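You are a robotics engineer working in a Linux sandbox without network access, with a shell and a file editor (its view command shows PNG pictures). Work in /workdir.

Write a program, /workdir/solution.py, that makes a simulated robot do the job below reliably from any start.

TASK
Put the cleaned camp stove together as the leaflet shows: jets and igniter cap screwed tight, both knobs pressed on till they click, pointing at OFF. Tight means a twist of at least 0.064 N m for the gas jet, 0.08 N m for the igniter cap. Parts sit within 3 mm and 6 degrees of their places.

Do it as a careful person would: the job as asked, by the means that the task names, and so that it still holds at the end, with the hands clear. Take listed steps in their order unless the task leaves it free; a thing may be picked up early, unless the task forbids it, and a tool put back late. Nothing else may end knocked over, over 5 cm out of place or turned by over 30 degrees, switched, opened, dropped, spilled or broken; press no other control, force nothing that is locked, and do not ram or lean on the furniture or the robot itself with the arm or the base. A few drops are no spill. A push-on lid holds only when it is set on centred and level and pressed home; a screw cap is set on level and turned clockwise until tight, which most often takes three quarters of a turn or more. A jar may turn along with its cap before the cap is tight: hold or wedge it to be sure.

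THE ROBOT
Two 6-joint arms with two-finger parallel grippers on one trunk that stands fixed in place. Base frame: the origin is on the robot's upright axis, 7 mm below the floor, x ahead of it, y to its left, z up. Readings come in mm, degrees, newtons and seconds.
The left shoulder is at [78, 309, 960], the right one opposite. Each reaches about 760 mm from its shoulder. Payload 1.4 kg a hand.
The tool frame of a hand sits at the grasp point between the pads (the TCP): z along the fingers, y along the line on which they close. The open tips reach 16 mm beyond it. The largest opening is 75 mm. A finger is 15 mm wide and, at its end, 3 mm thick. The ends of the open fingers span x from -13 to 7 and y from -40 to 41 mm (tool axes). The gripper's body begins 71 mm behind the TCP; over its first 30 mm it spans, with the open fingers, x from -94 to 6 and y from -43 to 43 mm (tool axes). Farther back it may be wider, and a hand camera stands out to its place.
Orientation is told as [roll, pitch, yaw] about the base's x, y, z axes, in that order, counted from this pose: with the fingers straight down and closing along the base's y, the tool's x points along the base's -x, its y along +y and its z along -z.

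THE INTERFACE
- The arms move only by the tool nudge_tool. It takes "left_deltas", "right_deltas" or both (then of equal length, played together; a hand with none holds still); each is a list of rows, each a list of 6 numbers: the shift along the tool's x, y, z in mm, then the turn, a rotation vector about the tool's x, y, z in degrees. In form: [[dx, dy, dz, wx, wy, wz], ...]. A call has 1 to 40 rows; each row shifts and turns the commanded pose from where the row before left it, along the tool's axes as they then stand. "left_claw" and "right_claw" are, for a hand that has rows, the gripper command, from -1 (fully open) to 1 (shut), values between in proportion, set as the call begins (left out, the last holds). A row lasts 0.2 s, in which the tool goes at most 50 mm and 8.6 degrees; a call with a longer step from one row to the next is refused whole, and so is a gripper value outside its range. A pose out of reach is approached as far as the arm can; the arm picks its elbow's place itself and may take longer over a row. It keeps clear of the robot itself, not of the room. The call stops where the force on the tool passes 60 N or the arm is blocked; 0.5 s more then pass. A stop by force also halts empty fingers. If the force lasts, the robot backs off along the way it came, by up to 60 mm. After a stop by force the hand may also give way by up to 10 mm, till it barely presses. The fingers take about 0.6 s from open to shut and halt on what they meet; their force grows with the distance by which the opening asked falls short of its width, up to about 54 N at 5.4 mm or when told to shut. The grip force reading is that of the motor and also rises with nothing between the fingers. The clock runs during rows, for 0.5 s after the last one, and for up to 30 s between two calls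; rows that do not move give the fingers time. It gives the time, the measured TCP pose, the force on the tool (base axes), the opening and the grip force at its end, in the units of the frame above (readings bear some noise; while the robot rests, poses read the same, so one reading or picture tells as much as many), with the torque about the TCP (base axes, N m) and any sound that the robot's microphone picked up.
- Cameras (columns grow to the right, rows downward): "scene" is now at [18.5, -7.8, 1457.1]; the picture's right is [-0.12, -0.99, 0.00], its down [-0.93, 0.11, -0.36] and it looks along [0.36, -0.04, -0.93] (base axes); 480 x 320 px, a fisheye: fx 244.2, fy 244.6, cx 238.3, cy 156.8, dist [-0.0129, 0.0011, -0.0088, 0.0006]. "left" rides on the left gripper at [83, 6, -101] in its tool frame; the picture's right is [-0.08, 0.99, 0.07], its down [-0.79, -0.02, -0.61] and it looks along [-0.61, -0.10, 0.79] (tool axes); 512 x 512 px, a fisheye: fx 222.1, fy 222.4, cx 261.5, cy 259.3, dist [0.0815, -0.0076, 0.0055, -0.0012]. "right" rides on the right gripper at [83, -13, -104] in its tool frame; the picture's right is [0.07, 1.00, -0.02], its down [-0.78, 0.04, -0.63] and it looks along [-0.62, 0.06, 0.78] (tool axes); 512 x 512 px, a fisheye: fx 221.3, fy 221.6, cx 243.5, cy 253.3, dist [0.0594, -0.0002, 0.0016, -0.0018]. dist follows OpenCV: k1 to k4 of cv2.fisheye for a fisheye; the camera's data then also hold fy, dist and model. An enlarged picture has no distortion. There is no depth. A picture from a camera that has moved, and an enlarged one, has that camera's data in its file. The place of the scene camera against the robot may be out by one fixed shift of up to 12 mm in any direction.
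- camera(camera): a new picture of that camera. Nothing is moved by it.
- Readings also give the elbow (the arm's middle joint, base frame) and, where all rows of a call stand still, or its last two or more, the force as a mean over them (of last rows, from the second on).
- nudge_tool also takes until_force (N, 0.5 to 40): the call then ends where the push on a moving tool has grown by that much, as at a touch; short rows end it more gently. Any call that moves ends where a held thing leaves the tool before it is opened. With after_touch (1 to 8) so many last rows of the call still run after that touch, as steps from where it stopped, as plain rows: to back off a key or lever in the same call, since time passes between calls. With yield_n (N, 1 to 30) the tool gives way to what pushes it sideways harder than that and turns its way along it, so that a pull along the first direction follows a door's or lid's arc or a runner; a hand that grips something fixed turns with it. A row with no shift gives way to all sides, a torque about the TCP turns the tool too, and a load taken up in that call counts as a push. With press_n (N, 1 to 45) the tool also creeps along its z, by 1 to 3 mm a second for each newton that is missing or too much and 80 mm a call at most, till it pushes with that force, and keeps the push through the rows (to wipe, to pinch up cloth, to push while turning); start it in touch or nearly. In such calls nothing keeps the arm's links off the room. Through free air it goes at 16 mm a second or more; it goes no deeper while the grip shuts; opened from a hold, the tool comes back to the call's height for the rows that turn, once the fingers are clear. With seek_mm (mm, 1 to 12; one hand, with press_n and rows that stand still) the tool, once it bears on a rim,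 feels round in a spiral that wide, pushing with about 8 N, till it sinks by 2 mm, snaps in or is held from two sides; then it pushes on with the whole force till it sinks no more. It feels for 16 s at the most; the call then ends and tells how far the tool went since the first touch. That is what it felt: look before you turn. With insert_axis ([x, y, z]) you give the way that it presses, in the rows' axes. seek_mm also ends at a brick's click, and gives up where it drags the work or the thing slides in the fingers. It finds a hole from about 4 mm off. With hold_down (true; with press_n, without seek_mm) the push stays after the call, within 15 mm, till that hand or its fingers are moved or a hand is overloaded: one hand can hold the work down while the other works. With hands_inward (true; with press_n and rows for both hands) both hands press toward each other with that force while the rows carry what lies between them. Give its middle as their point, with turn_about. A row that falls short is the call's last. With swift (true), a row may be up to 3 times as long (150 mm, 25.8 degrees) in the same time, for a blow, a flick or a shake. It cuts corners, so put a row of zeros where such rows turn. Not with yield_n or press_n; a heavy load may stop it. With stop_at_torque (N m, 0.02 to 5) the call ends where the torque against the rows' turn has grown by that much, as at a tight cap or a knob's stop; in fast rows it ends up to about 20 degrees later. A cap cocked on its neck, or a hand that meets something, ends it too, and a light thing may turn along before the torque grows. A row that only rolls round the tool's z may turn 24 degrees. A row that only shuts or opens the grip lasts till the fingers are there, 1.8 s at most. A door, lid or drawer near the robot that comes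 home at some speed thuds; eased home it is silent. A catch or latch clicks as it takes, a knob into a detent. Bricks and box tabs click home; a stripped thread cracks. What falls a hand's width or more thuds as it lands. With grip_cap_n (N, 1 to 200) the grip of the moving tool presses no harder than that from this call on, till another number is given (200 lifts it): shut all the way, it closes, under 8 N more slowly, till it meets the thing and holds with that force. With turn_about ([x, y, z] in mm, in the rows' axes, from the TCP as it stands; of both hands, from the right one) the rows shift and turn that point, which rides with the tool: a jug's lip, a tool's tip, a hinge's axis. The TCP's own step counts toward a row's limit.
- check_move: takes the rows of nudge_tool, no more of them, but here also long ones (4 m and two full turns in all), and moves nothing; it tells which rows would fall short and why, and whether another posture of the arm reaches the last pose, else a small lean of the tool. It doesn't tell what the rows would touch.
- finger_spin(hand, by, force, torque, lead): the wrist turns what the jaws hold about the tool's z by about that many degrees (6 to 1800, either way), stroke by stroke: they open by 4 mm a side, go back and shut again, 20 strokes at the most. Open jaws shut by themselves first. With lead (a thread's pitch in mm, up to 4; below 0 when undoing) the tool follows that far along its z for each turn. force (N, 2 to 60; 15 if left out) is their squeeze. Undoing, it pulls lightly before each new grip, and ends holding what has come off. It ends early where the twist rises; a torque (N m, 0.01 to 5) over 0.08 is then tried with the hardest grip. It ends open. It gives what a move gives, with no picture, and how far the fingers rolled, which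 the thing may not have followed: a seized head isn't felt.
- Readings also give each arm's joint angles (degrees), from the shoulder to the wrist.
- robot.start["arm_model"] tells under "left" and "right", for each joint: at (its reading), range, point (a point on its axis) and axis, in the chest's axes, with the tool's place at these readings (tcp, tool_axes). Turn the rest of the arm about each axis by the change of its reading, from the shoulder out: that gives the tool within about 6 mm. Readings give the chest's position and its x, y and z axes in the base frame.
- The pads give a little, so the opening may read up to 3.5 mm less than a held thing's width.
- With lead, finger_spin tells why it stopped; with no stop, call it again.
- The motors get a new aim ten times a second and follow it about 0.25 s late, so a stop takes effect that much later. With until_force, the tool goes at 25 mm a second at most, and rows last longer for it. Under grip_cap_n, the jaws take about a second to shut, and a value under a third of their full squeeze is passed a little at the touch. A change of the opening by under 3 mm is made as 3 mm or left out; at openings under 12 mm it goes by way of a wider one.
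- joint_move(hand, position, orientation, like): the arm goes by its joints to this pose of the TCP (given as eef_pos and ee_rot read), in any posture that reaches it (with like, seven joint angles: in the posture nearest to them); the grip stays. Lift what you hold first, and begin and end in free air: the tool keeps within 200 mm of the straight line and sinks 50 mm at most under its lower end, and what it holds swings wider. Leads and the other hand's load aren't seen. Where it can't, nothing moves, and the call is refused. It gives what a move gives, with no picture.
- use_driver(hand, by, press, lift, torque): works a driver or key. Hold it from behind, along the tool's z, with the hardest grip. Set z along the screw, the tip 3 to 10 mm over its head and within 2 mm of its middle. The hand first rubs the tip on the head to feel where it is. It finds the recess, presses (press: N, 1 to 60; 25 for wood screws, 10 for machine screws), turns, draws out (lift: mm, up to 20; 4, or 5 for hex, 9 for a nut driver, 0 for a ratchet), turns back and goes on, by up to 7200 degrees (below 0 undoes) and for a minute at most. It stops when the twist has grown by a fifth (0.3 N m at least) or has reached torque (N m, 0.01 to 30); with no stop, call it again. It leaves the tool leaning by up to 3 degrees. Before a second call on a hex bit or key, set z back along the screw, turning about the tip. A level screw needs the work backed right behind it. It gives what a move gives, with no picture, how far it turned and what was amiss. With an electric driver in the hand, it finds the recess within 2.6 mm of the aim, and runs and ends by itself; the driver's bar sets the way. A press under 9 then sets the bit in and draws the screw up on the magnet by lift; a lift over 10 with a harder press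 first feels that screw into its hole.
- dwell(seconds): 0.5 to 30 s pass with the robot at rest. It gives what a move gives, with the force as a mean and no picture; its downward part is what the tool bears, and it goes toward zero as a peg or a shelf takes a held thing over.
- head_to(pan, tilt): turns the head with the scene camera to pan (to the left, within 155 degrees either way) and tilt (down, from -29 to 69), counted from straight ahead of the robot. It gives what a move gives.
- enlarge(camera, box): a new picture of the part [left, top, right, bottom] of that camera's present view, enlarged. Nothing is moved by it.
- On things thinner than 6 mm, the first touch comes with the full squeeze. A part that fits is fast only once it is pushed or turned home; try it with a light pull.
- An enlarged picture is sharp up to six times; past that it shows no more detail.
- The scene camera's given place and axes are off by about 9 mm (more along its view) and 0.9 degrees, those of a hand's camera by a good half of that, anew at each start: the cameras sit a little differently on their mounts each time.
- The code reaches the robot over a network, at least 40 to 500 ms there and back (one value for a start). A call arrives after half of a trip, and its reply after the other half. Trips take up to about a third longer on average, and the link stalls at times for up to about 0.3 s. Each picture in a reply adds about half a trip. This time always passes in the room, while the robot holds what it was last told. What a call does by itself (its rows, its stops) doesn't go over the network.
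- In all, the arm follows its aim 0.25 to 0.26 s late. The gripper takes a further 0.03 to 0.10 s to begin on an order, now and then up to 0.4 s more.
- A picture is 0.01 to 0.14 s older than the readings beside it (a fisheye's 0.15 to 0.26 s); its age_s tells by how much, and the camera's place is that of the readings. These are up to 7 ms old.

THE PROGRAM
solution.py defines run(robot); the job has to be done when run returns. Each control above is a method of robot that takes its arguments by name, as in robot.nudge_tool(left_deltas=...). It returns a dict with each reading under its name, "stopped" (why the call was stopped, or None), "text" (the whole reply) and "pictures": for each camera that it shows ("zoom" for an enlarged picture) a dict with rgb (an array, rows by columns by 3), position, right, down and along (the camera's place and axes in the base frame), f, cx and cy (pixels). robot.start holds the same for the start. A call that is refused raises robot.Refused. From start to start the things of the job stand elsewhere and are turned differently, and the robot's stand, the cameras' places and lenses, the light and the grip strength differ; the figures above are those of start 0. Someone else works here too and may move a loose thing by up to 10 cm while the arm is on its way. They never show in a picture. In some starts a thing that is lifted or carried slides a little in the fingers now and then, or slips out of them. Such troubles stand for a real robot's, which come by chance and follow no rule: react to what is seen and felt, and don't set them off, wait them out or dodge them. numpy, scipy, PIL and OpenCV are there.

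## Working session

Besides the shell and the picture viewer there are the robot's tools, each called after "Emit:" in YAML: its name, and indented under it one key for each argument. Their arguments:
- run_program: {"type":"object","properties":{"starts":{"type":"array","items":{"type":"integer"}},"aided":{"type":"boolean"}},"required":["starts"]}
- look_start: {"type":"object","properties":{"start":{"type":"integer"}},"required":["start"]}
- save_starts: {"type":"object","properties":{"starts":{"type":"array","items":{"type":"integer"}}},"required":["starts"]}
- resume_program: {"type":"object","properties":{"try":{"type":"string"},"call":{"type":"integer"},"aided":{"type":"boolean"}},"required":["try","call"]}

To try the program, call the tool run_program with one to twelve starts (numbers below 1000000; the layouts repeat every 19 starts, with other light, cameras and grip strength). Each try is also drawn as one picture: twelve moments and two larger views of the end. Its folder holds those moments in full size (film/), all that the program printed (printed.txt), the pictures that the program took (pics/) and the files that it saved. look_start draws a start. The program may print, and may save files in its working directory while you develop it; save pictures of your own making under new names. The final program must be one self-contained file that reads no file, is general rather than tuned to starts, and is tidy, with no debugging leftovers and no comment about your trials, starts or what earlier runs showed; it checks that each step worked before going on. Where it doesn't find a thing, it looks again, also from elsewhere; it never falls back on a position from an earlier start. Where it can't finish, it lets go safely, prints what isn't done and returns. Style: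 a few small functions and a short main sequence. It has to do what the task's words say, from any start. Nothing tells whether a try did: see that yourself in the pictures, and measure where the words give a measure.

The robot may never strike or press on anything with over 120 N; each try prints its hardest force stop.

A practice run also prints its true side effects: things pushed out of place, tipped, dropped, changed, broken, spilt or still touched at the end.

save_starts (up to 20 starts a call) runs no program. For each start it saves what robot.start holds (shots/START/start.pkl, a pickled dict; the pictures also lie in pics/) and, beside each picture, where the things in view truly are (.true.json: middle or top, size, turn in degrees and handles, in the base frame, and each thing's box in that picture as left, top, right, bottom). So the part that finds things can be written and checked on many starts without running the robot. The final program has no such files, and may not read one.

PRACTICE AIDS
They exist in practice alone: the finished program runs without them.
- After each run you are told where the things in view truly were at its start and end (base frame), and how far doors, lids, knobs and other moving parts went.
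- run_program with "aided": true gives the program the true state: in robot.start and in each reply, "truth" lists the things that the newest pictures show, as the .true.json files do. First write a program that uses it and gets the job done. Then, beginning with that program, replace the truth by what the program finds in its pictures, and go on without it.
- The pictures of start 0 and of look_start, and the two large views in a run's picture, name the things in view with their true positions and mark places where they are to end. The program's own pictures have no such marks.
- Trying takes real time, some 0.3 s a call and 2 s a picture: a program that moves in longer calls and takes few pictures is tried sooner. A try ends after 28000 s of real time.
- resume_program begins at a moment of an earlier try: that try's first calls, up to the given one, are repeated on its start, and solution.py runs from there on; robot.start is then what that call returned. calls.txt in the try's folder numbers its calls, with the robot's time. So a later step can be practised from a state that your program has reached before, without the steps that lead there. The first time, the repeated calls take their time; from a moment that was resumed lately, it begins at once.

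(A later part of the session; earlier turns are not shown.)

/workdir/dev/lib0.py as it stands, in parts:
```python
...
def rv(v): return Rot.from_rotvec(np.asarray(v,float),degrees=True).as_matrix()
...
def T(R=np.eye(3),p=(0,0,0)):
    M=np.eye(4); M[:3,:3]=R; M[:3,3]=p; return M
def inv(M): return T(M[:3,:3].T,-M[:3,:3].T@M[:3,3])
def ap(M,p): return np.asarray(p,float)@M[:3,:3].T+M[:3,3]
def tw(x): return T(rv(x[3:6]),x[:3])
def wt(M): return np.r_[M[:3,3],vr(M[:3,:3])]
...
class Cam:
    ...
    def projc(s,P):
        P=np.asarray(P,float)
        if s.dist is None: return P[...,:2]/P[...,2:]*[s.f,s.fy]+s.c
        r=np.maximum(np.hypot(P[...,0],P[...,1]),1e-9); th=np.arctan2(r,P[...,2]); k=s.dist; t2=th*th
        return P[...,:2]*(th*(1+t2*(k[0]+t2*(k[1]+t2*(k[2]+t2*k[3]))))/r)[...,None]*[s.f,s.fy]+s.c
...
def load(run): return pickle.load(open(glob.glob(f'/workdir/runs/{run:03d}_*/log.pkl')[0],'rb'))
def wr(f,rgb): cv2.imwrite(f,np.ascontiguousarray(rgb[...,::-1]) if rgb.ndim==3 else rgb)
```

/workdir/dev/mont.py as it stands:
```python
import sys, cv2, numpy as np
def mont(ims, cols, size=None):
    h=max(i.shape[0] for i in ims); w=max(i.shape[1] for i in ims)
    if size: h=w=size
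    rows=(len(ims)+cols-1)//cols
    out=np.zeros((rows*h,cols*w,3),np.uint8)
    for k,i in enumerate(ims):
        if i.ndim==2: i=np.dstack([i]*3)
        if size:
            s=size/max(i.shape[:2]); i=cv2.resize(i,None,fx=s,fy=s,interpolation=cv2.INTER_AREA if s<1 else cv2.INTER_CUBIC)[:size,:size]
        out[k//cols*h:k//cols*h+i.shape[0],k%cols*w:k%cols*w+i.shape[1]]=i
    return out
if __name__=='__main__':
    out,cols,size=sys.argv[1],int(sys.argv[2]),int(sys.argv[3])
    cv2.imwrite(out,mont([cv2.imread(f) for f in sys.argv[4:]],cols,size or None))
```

View /tmp/m.png

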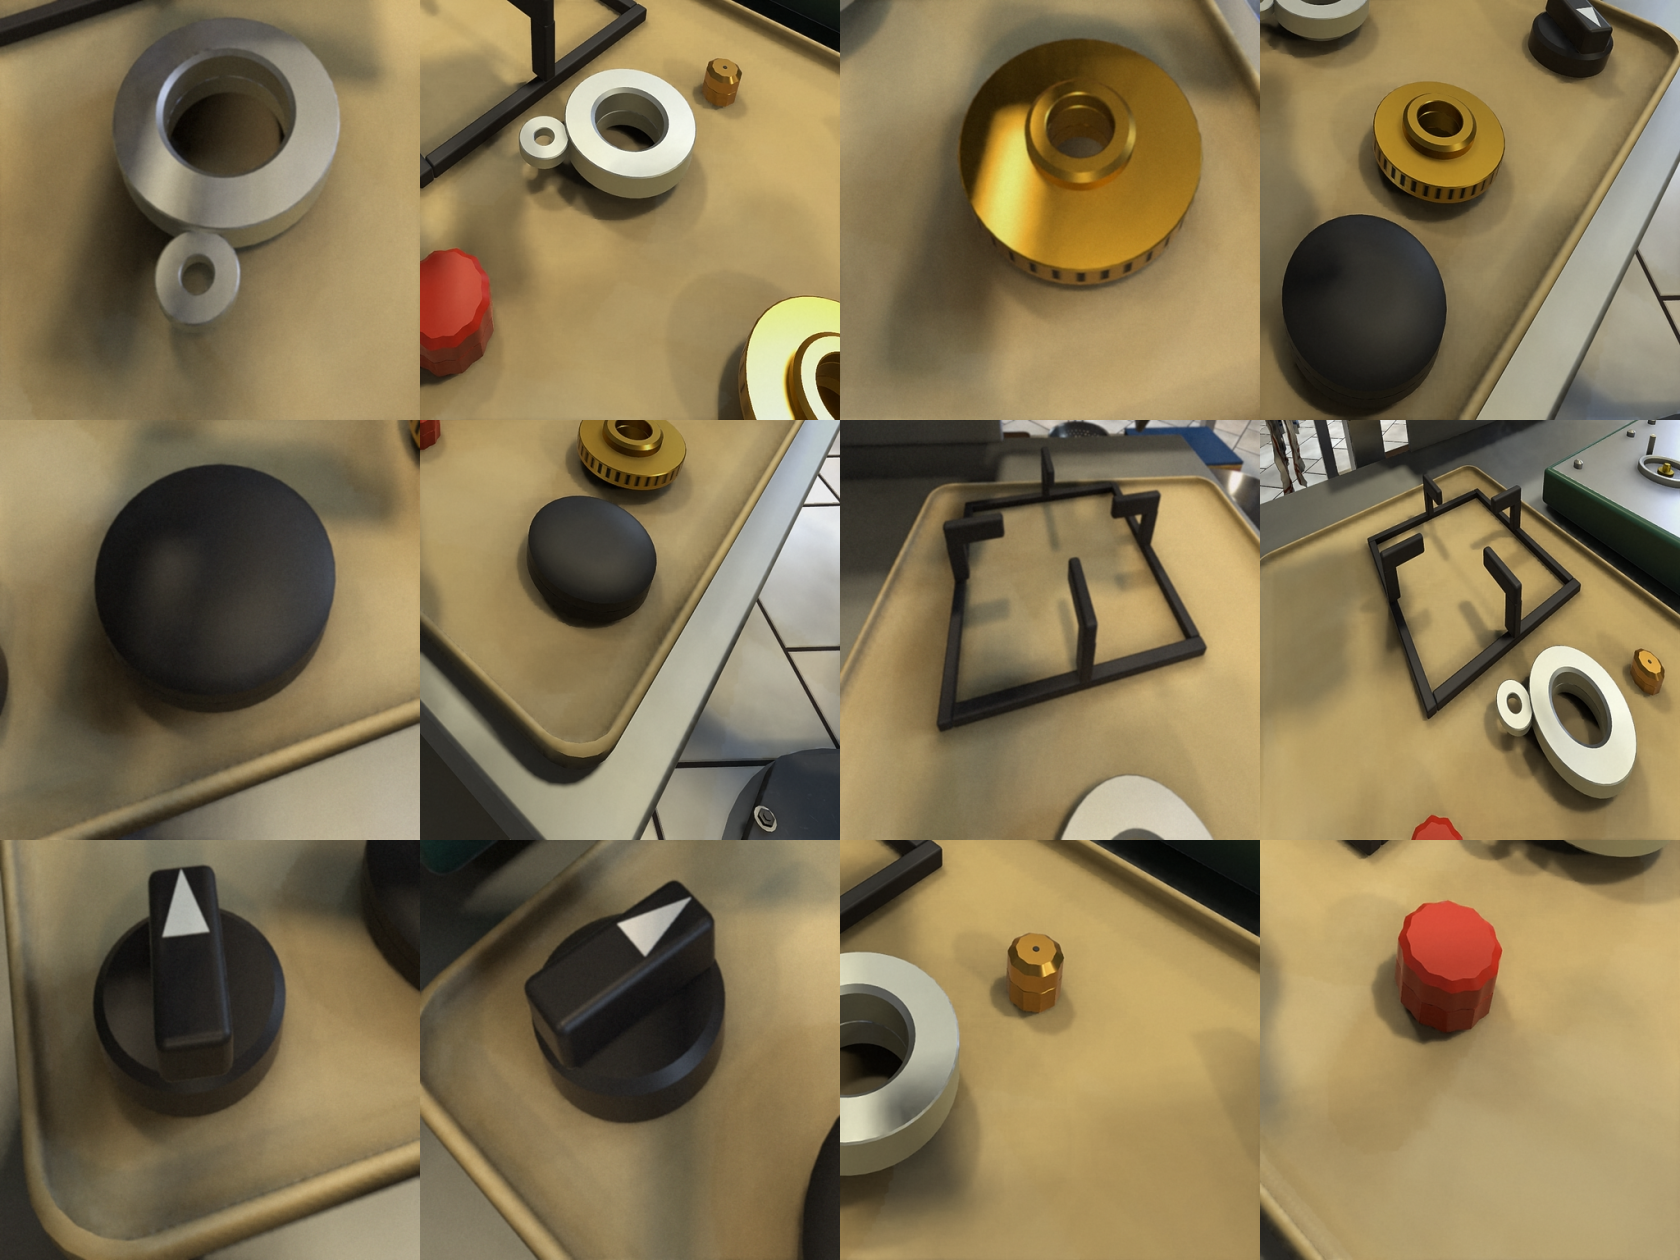

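```bash
cd /workdir/dev; cat > vis0.py <<'E'
from lib0 import *
def unit(v): return v/np.maximum(np.linalg.norm(v,axis=-1,keepdims=True),1e-12)
class Shape:
    """edges: rows of point(3), tangent(3), rho, label"""
    def __init__(s): s.E=[]; s.solids=[]; s.names=[]
    def add(s,P,t,rho,name):
        if name not in s.names: s.names.append(name)
        n=len(P); s.E.append(np.c_[P,np.broadcast_to(t,P.shape),np.broadcast_to(rho,n),np.full(n,s.names.index(name))])
    def line(s,a,b,n,rho=0,name=''):
        a,b=np.array(a,float),np.array(b,float); P=a+(b-a)*((np.arange(n)+.5)/n)[:,None]
        for sg in ((1,-1) if np.any(rho) else (1,)): s.add(P,unit(b-a),sg*np.asarray(rho),name)
    def circle(s,x,y,r,z,n,rho=0,name=''):
        a=(np.arange(n)+.5)/n*2*np.pi
        for sg in ((1,-1) if rho else (1,)): s.add(np.c_[x+r*np.cos(a),y+r*np.sin(a),np.full(n,z)],np.c_[-np.sin(a),np.cos(a),0*a],sg*rho,name)
    def lathe(s,x,y,prof,n,name='',m=4,skip=()):
        prof=np.array(prof,float)
        for i,(r,z) in enumerate(prof):
            if r>0 and i not in skip: s.circle(x,y,r,z,n,name=f'{name}.c{i}')
        for i,(a,b) in enumerate(zip(prof,prof[1:])):
            if a[0]==b[0] and b[1]>a[1]: s.line((x,y,a[1]),(x,y,b[1]),m,a[0],name=f'{name}.s{i}')
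        s.solid_lathe(x,y,prof)
    def solid_lathe(s,x,y,prof):
        prof=np.array(prof,float)
        R=prof[:,0].max(); z0,z1=prof[:,1].min(),prof[:,1].max()
        tab=np.zeros((int((z1-z0)*20)+2,int(R*1.42*20)+2),np.uint8)
        cv2.fillPoly(tab,[np.round((prof-[0,z0])*20).astype(np.int32)],1)
        s.solids.append((np.array([x,y,(z0+z1)/2]),np.array([R,R,(z1-z0)/2]),cv2.erode(np.pad(tab,((3,3),(0,0))),np.ones((5,5),np.uint8))[3:-3]))
    def box(s,lo,hi,n,rho=0,name=''):
        lo,hi=np.array(lo,float),np.array(hi,float); c=(lo+hi)/2; h=(hi-lo)/2-rho
        for k in range(3):
            if not n[k]: continue
            for u in(-1,1):
                for v in(-1,1):
                    s.line(c+h*np.roll([-1,u,v],k),c+h*np.roll([1,u,v],k),n[k],rho,name=f'{name}.{k}{u}{v}')
        s.solids.append((c,h+rho,rho))
    def edges(s): return np.concatenate(s.E)
    def hides(s,P,eye,back=0):
        """P in shape frame"""
        d=eye-P; L=np.linalg.norm(d,axis=1); d=d/L[:,None]; d[np.abs(d)<1e-9]=1e-9
        out=np.zeros(len(P),bool)
        for c,h,form in s.solids:
            a,b=(c-h+.1-P)/d,(c+h-.1-P)/d
            t0=np.maximum(np.minimum(a,b).max(1),-back); t1=np.minimum(np.maximum(a,b).min(1),L)
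            k=np.flatnonzero((t1>t0)&~out)
            if not len(k): continue
            t=t0[k,None]+(t1-t0)[k,None]*np.linspace(0.02,.98,30)
            Q=P[k,None]-c+t[...,None]*d[k,None]
            if np.ndim(form): ins=form[((Q[...,2]+h[2])*20).astype(int),(np.hypot(Q[...,0],Q[...,1])*20).astype(int)]>0
            else: ins=np.linalg.norm(np.maximum(np.abs(Q)-h+form,0),axis=-1)<=max(form-.1,0)
            out[k]=ins.any(1)
        return out
def outline(E,eye):
    return E[:,:3]+E[:,6:7]*unit(np.cross(E[:,3:6],E[:,:3]-eye))
def visible(shape,E,eye):
    P=outline(E,eye)
    return ~shape.hides(P,eye,np.where(E[:,6]!=0,1.5,0))
def sample(img,uv):
    sh=uv.shape[:-1]; uv=uv.reshape(-1,sh[-1],2).astype(np.float32)
    o=np.concatenate([cv2.remap(img,uv[i:i+30000],None,cv2.INTER_LINEAR,borderMode=cv2.BORDER_REPLICATE) for i in range(0,len(uv),30000)])
    return o.reshape(sh+img.shape[2:])
def prep(cam):
    if not hasattr(cam,'img'):
        cam.img=np.log(cv2.GaussianBlur(cam.rgb.astype(np.float32),(0,0),0.6 if cam.dist is not None else 0.9)+20)
    return cam.img
def inview(cam,Pc,uv,m=4):
    h,w=cam.rgb.shape[:2]
    ok=(uv[:,0]>m)&(uv[:,1]>m)&(uv[:,0]<w-1-m)&(uv[:,1]<h-1-m)&(Pc[:,2]>0.3*np.linalg.norm(Pc,axis=1))
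    if hasattr(cam,'mask'):
        k=np.flatnonzero(ok); ok[k]=~cam.mask[uv[k,1].astype(int),uv[k,0].astype(int)]
    return ok
def search(cam,uv,nrm,L,K=5):
    img=prep(cam); L=int(np.ceil(L))+2
    s=np.arange(-L,L+1); tan=nrm[:,::-1]*[1,-1]
    pr=sum(sample(img,uv[:,None]+s[None,:,None]*nrm[:,None]+k*tan[:,None]) for k in(-1.2,0,1.2))/3
    g=np.linalg.norm(pr[:,2:]-pr[:,:-2],axis=-1)
    a,b,c=g[:,:-2],g[:,1:-1],g[:,2:]
    st=np.where((b>a)&(b>=c),b,0); off=s[2:-2]+np.clip(0.5*(a-c)/np.minimum(a-2*b+c,-1e-6),-.5,.5)
    k=np.argsort(-st,axis=1)[:,:K]; st=np.take_along_axis(st,k,1); off=np.take_along_axis(off,k,1)
    st=np.maximum(st-0.06,0)
    return off,st/(st+0.3)
def measure(cam,shape,M,L,E=None,extra=None):
    """M: shape->camera"""
    E=shape.edges() if E is None else E
    eye=inv(M)[:3,3]; P=outline(E,eye); Pc=ap(M,P); uv=cam.projc(Pc)
    k=np.flatnonzero(inview(cam,Pc,uv)); k=k[visible(shape,E[k],eye)]
    if extra is not None: k=k[~extra(Pc[k])]
    tan=unit(cam.projc(ap(M,P[k]+0.05*E[k,3:6]))-uv[k]); nrm=tan[:,::-1]*[1,-1]
    if not len(k): return k,uv[k],nrm,np.zeros((0,5)),np.zeros((0,5))
    off,w=search(cam,uv[k],nrm,L)
    return k,uv[k],nrm,off,w
def assign(d,off,w,sig):
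    p=w*np.exp(-0.5*((off-d[:,None])/sig)**2); tot=p.sum(1)
    return (p*off).sum(1)/np.maximum(tot,1e-9),tot/(tot+0.15)
def fit(cams,shape,M,sigs=(6,4,2.5,1.5,1,0.7),E=None):
    E=shape.edges() if E is None else E
    for sig in sigs:
        ms=[(c,sig if c.dist is not None else max(sig*1.3,(sig-0.6)*c.f/222))for c in cams]
        ms=[(c,sg)+measure(c,shape,M,3*sg,E) for c,sg in ms]
        for it in range(4):
            H=np.eye(6)*1e-3; g=np.zeros(6); sc=0;n=0
            for c,sg,k,uv,nrm,off,w in ms:
                Pc=ap(M,outline(E[k],inv(M)[:3,3])); u0=c.projc(Pc)
                d=((u0-uv)*nrm).sum(1)
                G=np.stack([((c.projc(Pc+0.01*e)-u0)*nrm).sum(1)/0.01 for e in np.eye(3)],1)
                Jm=np.c_[G,np.radians(np.cross(Pc,G))]
                t,ww=assign(d,off,w,sg); sc+=ww.sum(); n+=len(ww); ww=ww/sg**2
                H+=Jm.T@(Jm*ww[:,None]); g+=Jm.T@(ww*(t-d))
            M=tw(1.3*np.linalg.solve(H,g))@M
    return M,sc/max(n,1),H
def draw(cam,shape,M,scale=1,col=(255,0,255),img=None,extra=None):
    img=cv2.resize(cam.rgb,None,fx=scale,fy=scale,interpolation=cv2.INTER_CUBIC) if img is None else img
    k,uv,nrm,off,w=measure(cam,shape,M,2,extra=extra)
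    for u,n in zip((uv+.5)*scale-.5,nrm):
        t=n[::-1]*[1,-1]*1.2
        cv2.line(img,tuple(np.round((u-t)*16).astype(int)),tuple(np.round((u+t)*16).astype(int)),col,1,cv2.LINE_AA,4)
    return img
SP=dict(bx=83,plx=159.5,plf=-75.5,plb=68,plt=1.,bf=-137.5,bb=70.,rho=4.,wS=23.,wL=27.,wh=7.5,wt=3.5,wc=1.2,seatr=6.5,seath=3,studr=3.,studh=11,studc=.9,
  eSx=22,eSy=22,eLx=25.5,eLy=25.5,er=2.5,eh=28,ec=1.7,peg=55,pegr=4,pegh=9,pegs=6,pegt=1.5,shx=83,shy=-110,shr=3.2,shh=13,shc=1.,bossr=10,bossh=8,bossc=1.)
def stove(p):
    globals().update({'_'+k:v for k,v in p.items()})
    s=Shape()
    s.box((-165,_bf,-45),(165,_bb,-_plt),(50,32,0),_rho,'body')
    c=[(-_plx,_plf,0),(_plx,_plf,0),(_plx,_plb,0),(-_plx,_plb,0)]
    for i in range(4): s.line(c[i],c[(i+1)%4],(80,36)[i%2],name=f'plate{i}')
    for sg,w,ex,ey in((-1,_wS,_eSx,_eSy),(1,_wL,_eLx,_eLy)):
        x=sg*_bx
        s.lathe(x,0,[(w,0),(w,_wh),(w-_wt+_wc,_wh),(w-_wt,_wh-_wc),(w-_wt,0)],40,'well',2)
        s.lathe(x,0,[(0,0),(_seatr,0),(_seatr,_seath),(_studr,_seath),(_studr,_studh-_studc),(_studr-_studc,_studh),(0,_studh)],12,'stud',3)
        s.lathe(x+ex,ey,[(0,0),(_er,0),(_er,_eh-_ec),(_er-_ec,_eh),(0,_eh)],6,'elec',10)
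        for u in(-1,1):
            for v in(-1,1): s.lathe(x+u*_peg,v*_peg,[(0,0),(_pegr,0),(_pegr,_pegs),(_pegt,_pegh),(0,_pegh)],10,'peg',2)
        s.lathe(sg*_shx,_shy,[(0,-_plt),(_shr,-_plt),(_shr,_shh-_shc),(_shr-_shc,_shh),(0,_shh)],10,'shaft',5)
    s.lathe(0,_shy,[(0,-_plt),(_bossr,-_plt),(_bossr,_bossh-_bossc),(_bossr-_bossc,_bossh),(0,_bossh)],24,'boss',3)
    return s
def green(rgb):
    l=np.log(cv2.GaussianBlur(rgb.astype(np.float32),(0,0),1)+8)
    return np.clip((l[...,1]-0.7*l[...,0]-0.3*l[...,2]-0.08)/0.15,0,1)
def coarse(cam,M):
    gx,gy=np.meshgrid(np.arange(-190,191,5.),np.arange(-134,66,5.)); P=np.c_[gx.ravel(),gy.ravel(),0*gx.ravel()]
    P=P[(np.abs(P[:,0])<164)]
    lab=((np.abs(P[:,0])>160)|(P[:,1]<-75)).astype(float)
    gx,gy=np.meshgrid(np.arange(-260,261,7.),np.arange(-220,170,7.)); Q=np.c_[gx.ravel(),gy.ravel(),0*gx.ravel()-48]
    b=Shape(); b.box((-165,-137,-49),(165,70,0),(0,0,0))
    G=green(cam.rgb)
    for sig in(14,8,4,2):
        g=cv2.GaussianBlur(G,(0,0),sig)
        Qv=Q[~b.hides(Q,inv(M)[:3,3])]; A=np.r_[P,Qv]; la=np.r_[lab,np.zeros(len(Qv))]
        Pc=ap(M,A); ok=inview(cam,Pc,cam.projc(Pc),10); Pc=Pc[ok]; la=la[ok]; w=150/np.linalg.norm(Pc,axis=1)
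        f=lambda x:np.r_[(sample(g,cam.projc(ap(tw(x),Pc))[None])[0]-la)*w,x/[4,4,4,3,3,3]*sig/4]
        x=np.zeros(6)
        for it in range(10):
            r=f(x); Jm=np.stack([(f(x+e*.3)-f(x-e*.3))/.6 for e in np.eye(6)],1); x-=np.linalg.lstsq(Jm,r,rcond=None)[0]*.7
        M=tw(x)@M
    return M
E
cat > /tmp/a.py <<'E'
import sys; sys.path.insert(0,'/workdir/dev')
from vis0 import *
from mont import mont
st=stove(SP); out=[]; views=[]
for run in(6,7):
  L=load(run)['log']
  t=[t for t in L[0]['truth'] if t['name']=='camp stove'][0]
  S=T(rv([0,0,t['yaw']]),t['centre'][:2]+[t['foot_top_z'][0]+48])@T(p=[0,20,0])
  masks={}
  for h in('left','right'):
    ims=np.array([l['d']['rgb'].max(2) for l in L if l['cam']==h and l['box'] is None])
    masks[h]=cv2.dilate(cv2.morphologyEx((np.percentile(ims,90,axis=0)<85).astype(np.uint8),cv2.MORPH_OPEN,np.ones((3,3))),np.ones((9,9)))>0
  for i,l in enumerate(L):
    if l['tag'] in('cal','burner','shaft','boss') and l['box'] is None:
        c=Cam(l['d']); c.mask=masks[l['cam']]; M0=inv(c.T)@S
        t0=time.time(); M1=coarse(c,M0); t1=time.time(); M,sc,H=fit([c],st,M1)
        print(run,i,l['cam'],wt(inv(c.T)@S@inv(M)),round(sc,2),round(t1-t0,2),round(time.time()-t1,2))
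        out.append(draw(c,st,M))
        views.append(dict(run=run,i=i,h=l['cam'],M=M,sc=sc,cams=[c]+([Cam(L[i+1]['d'])] if run==7 else []),S=S,r=l['r'],cmd=l['cmd']))
pickle.dump(views,open('/tmp/views.pkl','wb'))
wr('/tmp/m.png',mont([o[:330] for o in out[::8]],3))
E
python3 /tmp/a.py
```

```text
6 2 right [-0.63 -4.18 -0.43  0.38  2.54 -0.65] 0.57 0.13 0.07
6 4 right [-4.2  -4.59  0.18  0.9   2.35 -0.68] 0.59 0.13 0.07
6 6 right [-4.01 -0.15 -1.57  1.21  2.29 -0.76] 0.58 0.12 0.07
6 8 right [-1.23 -0.73  0.71  1.54  1.4  -1.34] 0.59 0.13 0.07
6 10 right [-3.78  2.24  0.08  2.2   1.89 -0.98] 0.59 0.1 0.05
6 12 right [-2.69 -0.98 -1.46  0.95  2.4  -0.68] 0.55 0.11 0.06
6 14 right [-3.77 -2.88 -0.36  0.48  2.14 -0.41] 0.61 0.15 0.07
6 16 right [-4.28 -2.22 -1.49  0.52  1.96 -0.44] 0.58 0.13 0.06
6 18 right [-3.42 -5.07 -1.    0.41  2.38 -0.38] 0.58 0.12 0.06
6 20 right [-1.84 -4.32  1.47  0.79  2.44 -0.5 ] 0.58 0.13 0.06
6 22 right [-3.2  -2.83 -0.01  1.51  2.74 -0.64] 0.59 0.12 0.06
6 24 right [-1.59 -2.5  -2.2   0.17  2.53 -0.55] 0.57 0.12 0.07
6 26 right [-3.18  1.   -1.22  0.82  2.1  -0.27] 0.62 0.15 0.06
6 28 right [-3.3   3.72  5.42  3.    1.73 -0.91] 0.58 0.1 0.05
6 30 right [-4.69 -3.88  0.72  1.35  2.39 -0.89] 0.54 0.1 0.05
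6 32 right [-4.27  1.34  0.33  1.75  2.2  -0.55] 0.58 0.11 0.06
6 34 left [-2.21 -2.49 -0.44  1.35  2.65  2.2 ] 0.54 0.13 0.06
6 36 left [ 0.21 -4.19 -5.18  3.67  1.79  1.46] 0.54 0.11 0.06
6 38 left [-2.19 -3.08  0.62  1.41  2.99  2.22] 0.54 0.13 0.06
6 40 left [-1.33 -3.57  0.49  2.23  2.67  2.4 ] 0.52 0.1 0.05
6 42 left [ 0.4  -4.29 -2.25  2.49  2.66  2.42] 0.57 0.13 0.06
6 44 left [-2.21 -2.39 -2.08  2.24  2.1   2.54] 0.52 0.11 0.05
6 46 left [-3.68  3.12  1.59  4.95  2.53  1.5 ] 0.54 0.1 0.05
6 48 left [-0.97 -1.13 -8.69  4.55  1.75 -1.15] 0.54 0.12 0.06
6 50 left [-4.35 -4.65  1.88  0.    3.44  2.15] 0.55 0.15 0.07
6 52 left [-7.71  0.07  1.98  3.05  3.15  3.  ] 0.57 0.1 0.04
6 54 left [ 0.03 -4.46 -4.8   3.66  2.48  1.43] 0.54 0.13 0.07
6 56 left [-0.74 -2.78 -4.5   4.36  1.96  1.02] 0.51 0.11 0.06
6 58 left [-1.86 -2.69 -4.27  3.72  0.89  1.49] 0.54 0.11 0.06
6 60 left [-5.37 -4.38  0.46  0.14  3.46  2.26] 0.57 0.12 0.05
6 62 left [-3.67 -3.62  1.9   0.81  3.21  2.66] 0.53 0.11 0.05
6 64 left [ 0.47 -1.76 -5.44  3.53  2.03  0.67] 0.57 0.14 0.07
7 1 right [-7.27  2.2  10.14  5.58 -0.69 -2.12] 0.47 0.1 0.04
7 3 right [-10.14  -6.55   4.27   3.88   2.3    2.36] 0.51 0.13 0.06
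7 5 right [-5.64  2.67 13.56  3.3  -1.53 -2.98] 0.5 0.11 0.04
7 7 right [-10.08   2.09   9.96   5.05  -0.26  -0.72] 0.52 0.12 0.06
7 9 right [-12.02  -7.41   4.42   3.12   2.81   2.75] 0.5 0.12 0.06
7 11 right [-12.05   1.54   9.69   4.78  -0.31  -1.22] 0.54 0.13 0.05
7 33 left [ 5.28 -9.95 -9.87  0.11 -2.46  3.36] 0.57 0.12 0.06
7 35 left [12.81  6.08 -7.85  2.98 -3.71  0.47] 0.51 0.14 0.06
7 37 left [  7.67 -11.64 -13.72  -0.25  -2.99   3.3 ] 0.63 0.11 0.06
7 39 left [  4.71  -9.15 -12.96   0.04  -2.13   3.54] 0.64 0.13 0.06
7 41 left [ 4.53 -4.92 -8.76  1.17 -2.27  3.39] 0.64 0.13 0.05
7 43 left [  2.67  -9.22 -11.14   0.18  -2.2    3.65] 0.64 0.13 0.05
```

View /tmp/m.png

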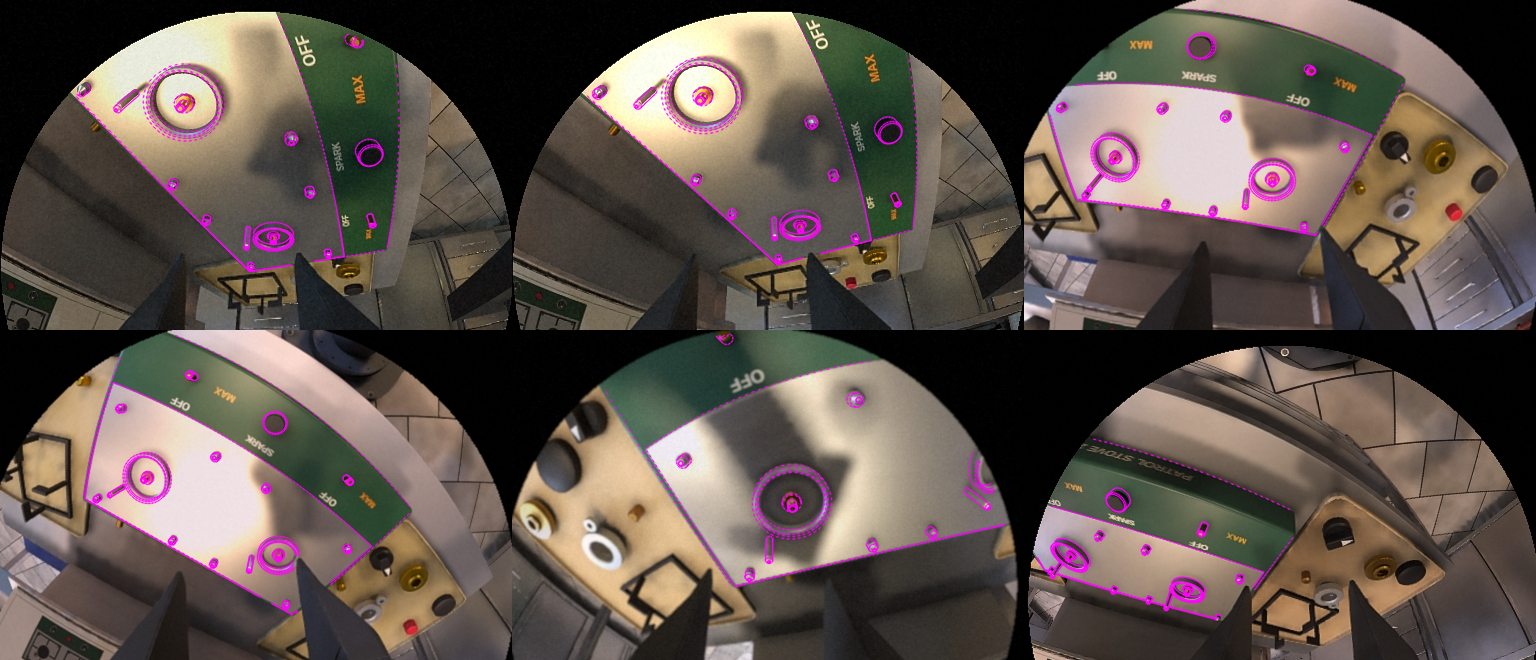

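```bash
cd /workdir/dev; cat > ba.py <<'E'
from vis0 import *
def bundle(build,p,views,sigs,fixed=(),lens=False,damp=1.,Mkey='M',verbose=True,poseprior=None):
    p=dict(p); keys=[k for k in p if k not in fixed]; n=len(keys)
    groups=sorted({(v['run'],v['h']) for v in views}); N=n+(3*len(groups) if lens else 0)
    for sig in sigs:
        sh=build(p); E=sh.edges(); Es=[build({**p,k:p[k]+0.02}).edges() for k in keys]
        Hs=np.eye(N)*damp; gs=np.zeros(N); keep=[]; tot=0;cnt=0
        for v in views:
            M=v[Mkey]; eye=inv(M)[:3,3]; H=np.zeros((6+N,6+N)); g=np.zeros(6+N)
            for c in v['cams']:
                sg=sig if c.dist is not None else max(sig*1.5,(sig-0.5)*c.f/222)
                k,uv,nrm,off,w=measure(c,sh,M,3*sg,E,extra=v.get('extra'))
                if not len(k): continue
                P=outline(E[k],eye)
                Jm=[((c.projc(ap(M@tw(e*.01),P))-uv)*nrm).sum(1)/.01 for e in np.eye(6)]+[((c.projc(ap(M,outline(e[k],eye)))-uv)*nrm).sum(1)/.02 for e in Es]
                Jm=np.c_[np.stack(Jm,1),np.zeros((len(k),N-n))]
                if lens and c.dist is not None:
                    j=6+n+3*groups.index((v['run'],v['h'])); Jm[:,j:j+2]=nrm; Jm[:,j+2]=((uv-c.c)*nrm).sum(1)/c.f
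                t,ww=assign(np.zeros(len(k)),off,w,sg); tot+=ww.sum(); cnt+=len(k); ww=ww/sg**2
                H+=Jm.T@(Jm*ww[:,None]); g+=Jm.T@(ww*t)
            A=np.linalg.inv(H[:6,:6]+(1e-3*np.eye(6) if poseprior is None else np.diag(poseprior))); B=H[:6,6:]
            Hs+=H[6:,6:]-B.T@A@B; gs+=g[6:]-B.T@A@g[:6]; keep.append((A,B,g[:6]))
        dp=np.linalg.solve(Hs,gs)
        for v,(A,B,g) in zip(views,keep): v[Mkey]=v[Mkey]@tw(1.4*A@(g-B@dp))
        for k,d in zip(keys,dp): p[k]+=1.4*d
        if lens: print(groups,dp[n:].reshape(-1,3)); return p
    if verbose: print(round(tot/cnt,3),{k:round(float(v),2) for k,v in p.items()})
    return p
E
cat > /tmp/a.py <<'E'
import sys; sys.path.insert(0,'/workdir/dev')
from ba import *
from mont import mont
views=pickle.load(open('/tmp/views.pkl','rb'))
p=bundle(stove,SP,views,[3,3,2.5,2,2,1.5,1.5,1.2,1.2,1,1,.8,.8,.7,.7,.7])
pickle.dump((p,views),open('/tmp/views2.pkl','wb'))
z=[v for v in views if v['run']==7]
wr('/tmp/m.png',mont([draw(z[i]['cams'][1],stove(p),z[i]['M'],1.5)[::-1,::-1] for i in(0,6,5,9)],2))
bundle(stove,p,views,[.7],lens=True)
E
python3 /tmp/a.py
```

```text
Traceback (most recent call last):
  File "/tmp/a.py", line 5, in <module>
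    p=bundle(stove,SP,views,[3,3,2.5,2,2,1.5,1.5,1.2,1.2,1,1,.8,.8,.7,.7,.7])
  File "/workdir/dev/ba.py", line 15, in bundle
    Jm=[((c.projc(ap(M@tw(e*.01),P))-uv)*nrm).sum(1)/.01 for e in np.eye(6)]+[((c.projc(ap(M,outline(e[k],eye)))-uv)*nrm).sum(1)/.02 for e in Es]
                                                                                                     ~^^^
IndexError: index 1934 is out of bounds for axis 0 with size 1934
```

View /tmp/m.png

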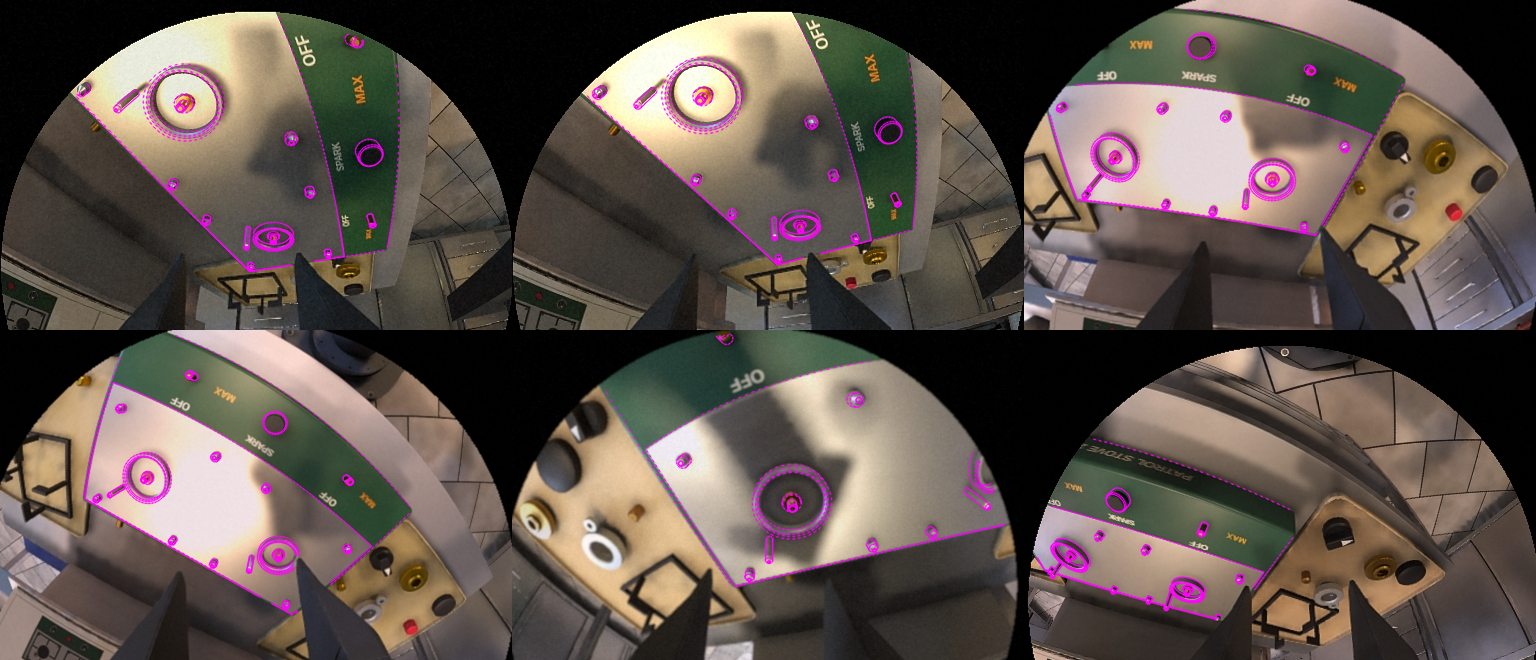

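```bash
cd /workdir/dev; sed -i 's/if r>0 and i not in skip/if r!=0 and i not in skip/; s/(_er-_ec,_eh)/(1.0,_eh)/' vis0.py; python3 /tmp/a.py && python3 -c "
import cv2; cv2.imwrite('/tmp/m.png',cv2.resize(cv2.imread('/tmp/m.png'),None,fx=.85,fy=.85,interpolation=cv2.INTER_AREA))"
```

```text
0.681 {'bx': 81.99, 'plx': 160.51, 'plf': -74.71, 'plb': 70.29, 'plt': -1.37, 'bf': -134.68, 'bb': 72.45, 'rho': 6.09, 'wS': 19.12, 'wL': 22.98, 'wh': 5.37, 'wt': -0.0, 'wc': 0.0, 'seatr': 5.63, 'seath': 1.18, 'studr': 1.87, 'studh': 11.9, 'studc': 0.06, 'eSx': 19.85, 'eSy': 22.02, 'eLx': 23.49, 'eLy': 26.42, 'er': 0.0, 'eh': 24.44, 'ec': 0.22, 'peg': 54.15, 'pegr': 3.46, 'pegh': 9.06, 'pegs': 6.64, 'pegt': 0.19, 'shx': 82.04, 'shy': -105.89, 'shr': 2.6, 'shh': 11.91, 'shc': 0.0, 'bossr': 8.92, 'bossh': 9.17, 'bossc': 0.01}
[(6, 'left'), (6, 'right'), (7, 'left'), (7, 'right')] [[ 0.26  1.98  0.5 ]
 [ 0.55  0.53 -0.04]
 [-0.21 -0.16 -0.11]
 [-0.15 -0.21  0.01]]
```

View /tmp/m.png

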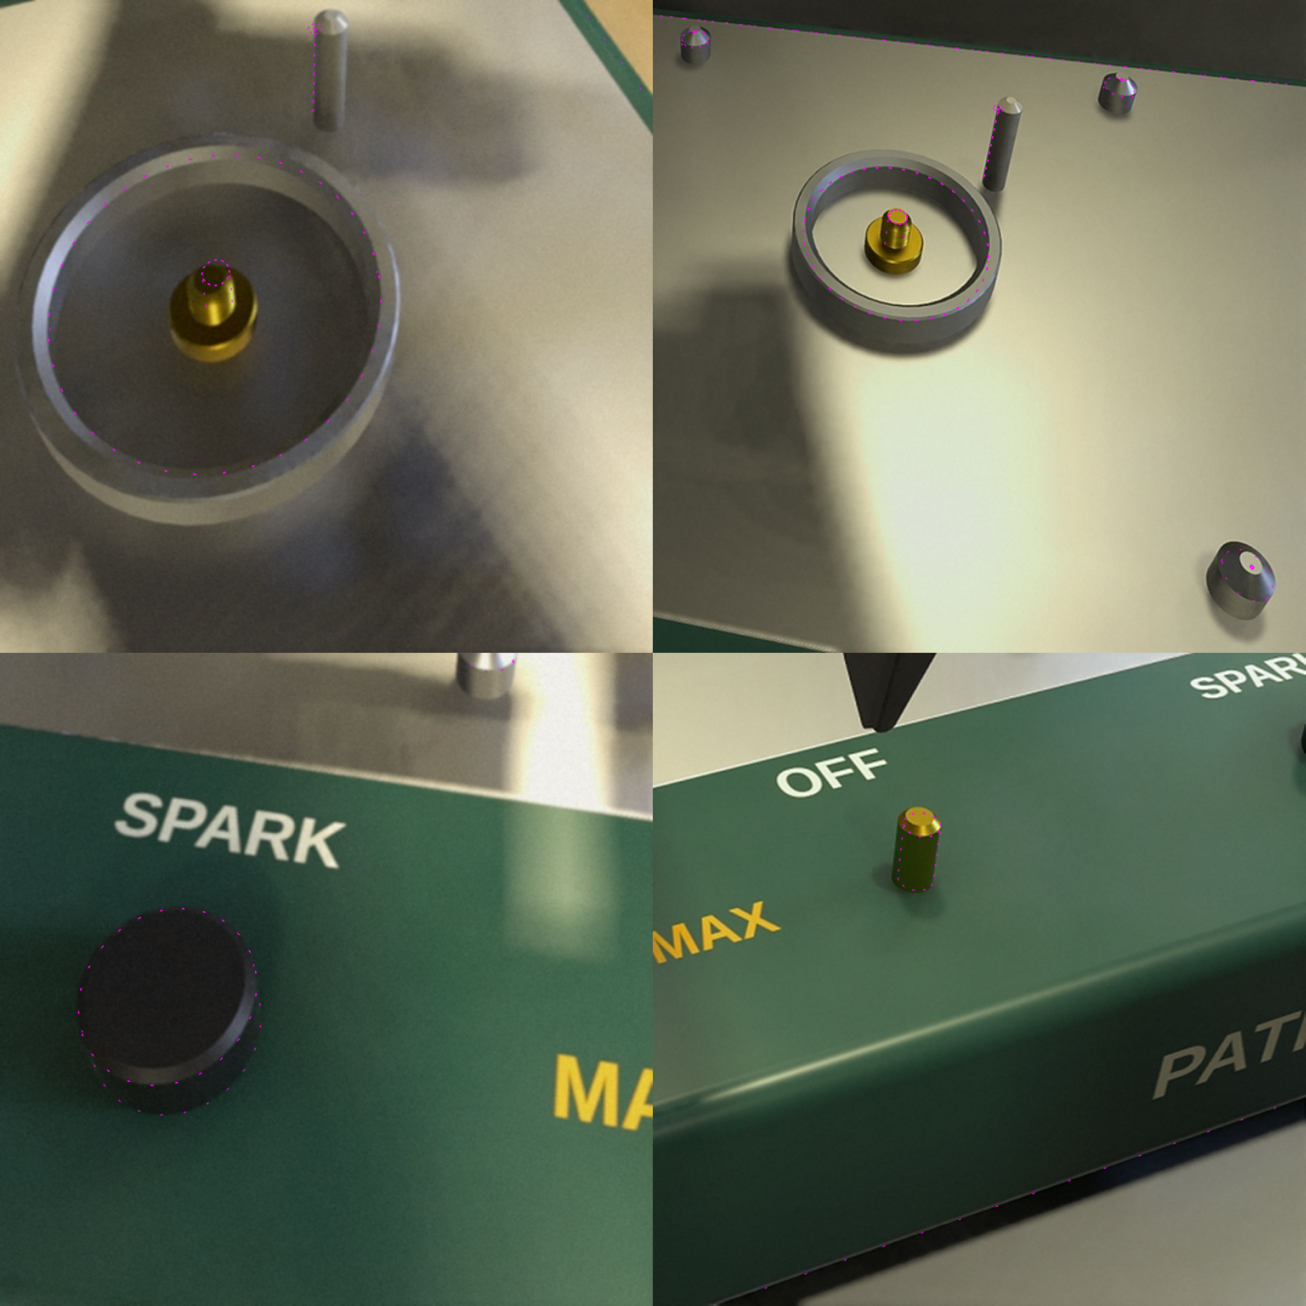

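```bash
cd /workdir/dev; python3 - <<'E'
s=open('ba.py').read()
s=s.replace("poseprior=None):","poseprior=None,zonly=(),zs=None):")
s=s.replace("                k,uv,nrm,off,w=measure","                if zs and c.dist is None: sg=zs\n                k,uv,nrm,off,w=measure")
s=s.replace("                if lens and","                if c.dist is not None: Jm[:,[6+i for i,kk in enumerate(keys) if kk in zonly]]=0\n                if lens and")
s=s.replace("ww=ww/sg**2\n","ww=ww/(sg**2 if c.dist is not None else min(sg,.5)**2 if zs else sg**2)\n")
open('ba.py','w').write(s)
E
cat > /tmp/a.py <<'E'
import sys; sys.path.insert(0,'/workdir/dev')
from ba import *
from mont import mont
views=pickle.load(open('/tmp/views.pkl','rb'))
p=dict(SP); p.update(bx=82,shx=82,shy=-106,peg=54.2,wS=22,wL=26,wt=3,wh=7,wc=1.2,seatr=6,seath=4,studh=12,er=2.25,eh=26,pegr=3.6,shr=3,bossr=9,bossh=10,plt=.5,eSx=21.5,eSy=21.5,bf=-134.5,bb=72,rho=5,plb=69,plf=-74,plx=160)
pos='bx plx plf plb bf bb eSx eSy eLx eLy peg shx shy'.split(); shp=[k for k in p if k not in pos]
p=bundle(stove,p,views,[3,2,2,1.5,1.2,1,1,.8,.8],fixed=shp)
for zs in(4,3,2,1.5):
    p=bundle(stove,p,views,[.8,.8,.7,.7],zonly=shp,zs=zs,fixed=['wc','studc','shc','bossc','ec','pegt'] if zs>2 else [])
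pickle.dump((p,views),open('/tmp/views2.pkl','wb'))
z=[v for v in views if v['run']==7]
d=[draw(z[i]['cams'][1],stove(p),z[i]['M'],s)[::-1,::-1] for i,s in((0,1.5),(6,2),(5,1.5),(9,2))]
wr('/tmp/m.png',mont([d[0][:640,:560],d[1][:640,180:820],d[2][:600,:600],d[3][:600,100:700]],2))
bundle(stove,p,views,[.7],lens=True,zs=1.5)
E
python3 /tmp/a.py
```

```text
0.674 {'bx': 84.17, 'plx': 162.7, 'plf': -74.97, 'plb': 71.68, 'plt': 0.5, 'bf': -138.49, 'bb': 75.11, 'rho': 5.0, 'wS': 22.0, 'wL': 26.0, 'wh': 7.0, 'wt': 3.0, 'wc': 1.2, 'seatr': 6.0, 'seath': 4.0, 'studr': 3.0, 'studh': 12.0, 'studc': 0.9, 'eSx': 22.89, 'eSy': 23.65, 'eLx': 26.96, 'eLy': 27.46, 'er': 2.25, 'eh': 26.0, 'ec': 1.7, 'peg': 55.74, 'pegr': 3.6, 'pegh': 9.0, 'pegs': 6.0, 'pegt': 1.5, 'shx': 84.05, 'shy': -108.86, 'shr': 3.0, 'shh': 13.0, 'shc': 1.0, 'bossr': 9.0, 'bossh': 10.0, 'bossc': 1.0}
0.638 {'bx': 84.57, 'plx': 163.35, 'plf': -74.76, 'plb': 72.26, 'plt': -1.39, 'bf': -139.01, 'bb': 74.17, 'rho': 5.44, 'wS': 21.5, 'wL': 25.81, 'wh': 7.93, 'wt': 3.12, 'wc': 1.2, 'seatr': 5.99, 'seath': 4.24, 'studr': 2.88, 'studh': 11.46, 'studc': 0.9, 'eSx': 22.99, 'eSy': 23.13, 'eLx': 27.03, 'eLy': 27.51, 'er': 2.41, 'eh': 26.54, 'ec': 1.7, 'peg': 55.89, 'pegr': 3.97, 'pegh': 9.52, 'pegs': 6.65, 'pegt': 1.5, 'shx': 84.48, 'shy': -109.32, 'shr': 3.03, 'shh': 13.63, 'shc': 1.0, 'bossr': 9.27, 'bossh': 10.5, 'bossc': 1.0}
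0.634 {'bx': 84.7, 'plx': 163.67, 'plf': -74.76, 'plb': 72.58, 'plt': -2.02, 'bf': -139.33, 'bb': 73.91, 'rho': 5.7, 'wS': 21.79, 'wL': 26.12, 'wh': 8.9, 'wt': 3.59, 'wc': 1.2, 'seatr': 6.02, 'seath': 5.04, 'studr': 2.91, 'studh': 12.16, 'studc': 0.9, 'eSx': 23.03, 'eSy': 23.34, 'eLx': 27.06, 'eLy': 27.42, 'er': 2.49, 'eh': 27.47, 'ec': 1.7, 'peg': 55.98, 'pegr': 4.05, 'pegh': 10.18, 'pegs': 7.51, 'pegt': 1.5, 'shx': 84.58, 'shy': -109.55, 'shr': 3.04, 'shh': 14.32, 'shc': 1.0, 'bossr': 9.28, 'bossh': 11.24, 'bossc': 1.0}
0.625 {'bx': 84.53, 'plx': 163.77, 'plf': -74.77, 'plb': 73.22, 'plt': -2.83, 'bf': -139.11, 'bb': 74.47, 'rho': 6.65, 'wS': 21.96, 'wL': 26.13, 'wh': 10.44, 'wt': 3.99, 'wc': 1.56, 'seatr': 5.98, 'seath': 6.21, 'studr': 2.91, 'studh': 13.29, 'studc': 0.87, 'eSx': 23.03, 'eSy': 23.26, 'eLx': 27.02, 'eLy': 27.26, 'er': 2.55, 'eh': 28.87, 'ec': 1.9, 'peg': 55.85, 'pegr': 4.07, 'pegh': 11.45, 'pegs': 8.76, 'pegt': 1.54, 'shx': 84.48, 'shy': -109.28, 'shr': 3.05, 'shh': 15.1, 'shc': 1.02, 'bossr': 9.29, 'bossh': 12.06, 'bossc': 1.06}
0.612 {'bx': 84.11, 'plx': 163.88, 'plf': -74.78, 'plb': 74.28, 'plt': -4.26, 'bf': -138.52, 'bb': 75.28, 'rho': 8.47, 'wS': 21.82, 'wL': 26.0, 'wh': 11.9, 'wt': 3.95, 'wc': 1.58, 'seatr': 5.94, 'seath': 7.75, 'studr': 2.97, 'studh': 14.72, 'studc': 0.97, 'eSx': 22.94, 'eSy': 23.14, 'eLx': 26.9, 'eLy': 27.15, 'er': 2.55, 'eh': 30.19, 'ec': 1.87, 'peg': 55.59, 'pegr': 4.09, 'pegh': 12.94, 'pegs': 10.35, 'pegt': 1.55, 'shx': 84.08, 'shy': -108.75, 'shr': 3.04, 'shh': 16.48, 'shc': 1.03, 'bossr': 9.25, 'bossh': 13.45, 'bossc': 1.08}
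[(6, 'left'), (6, 'right'), (7, 'left'), (7, 'right')] [[-0.84  0.81  0.22]
 [-0.29  0.18 -0.3 ]
 [-0.24 -0.32 -0.08]
 [-0.13 -0.41 -0.39]]
```

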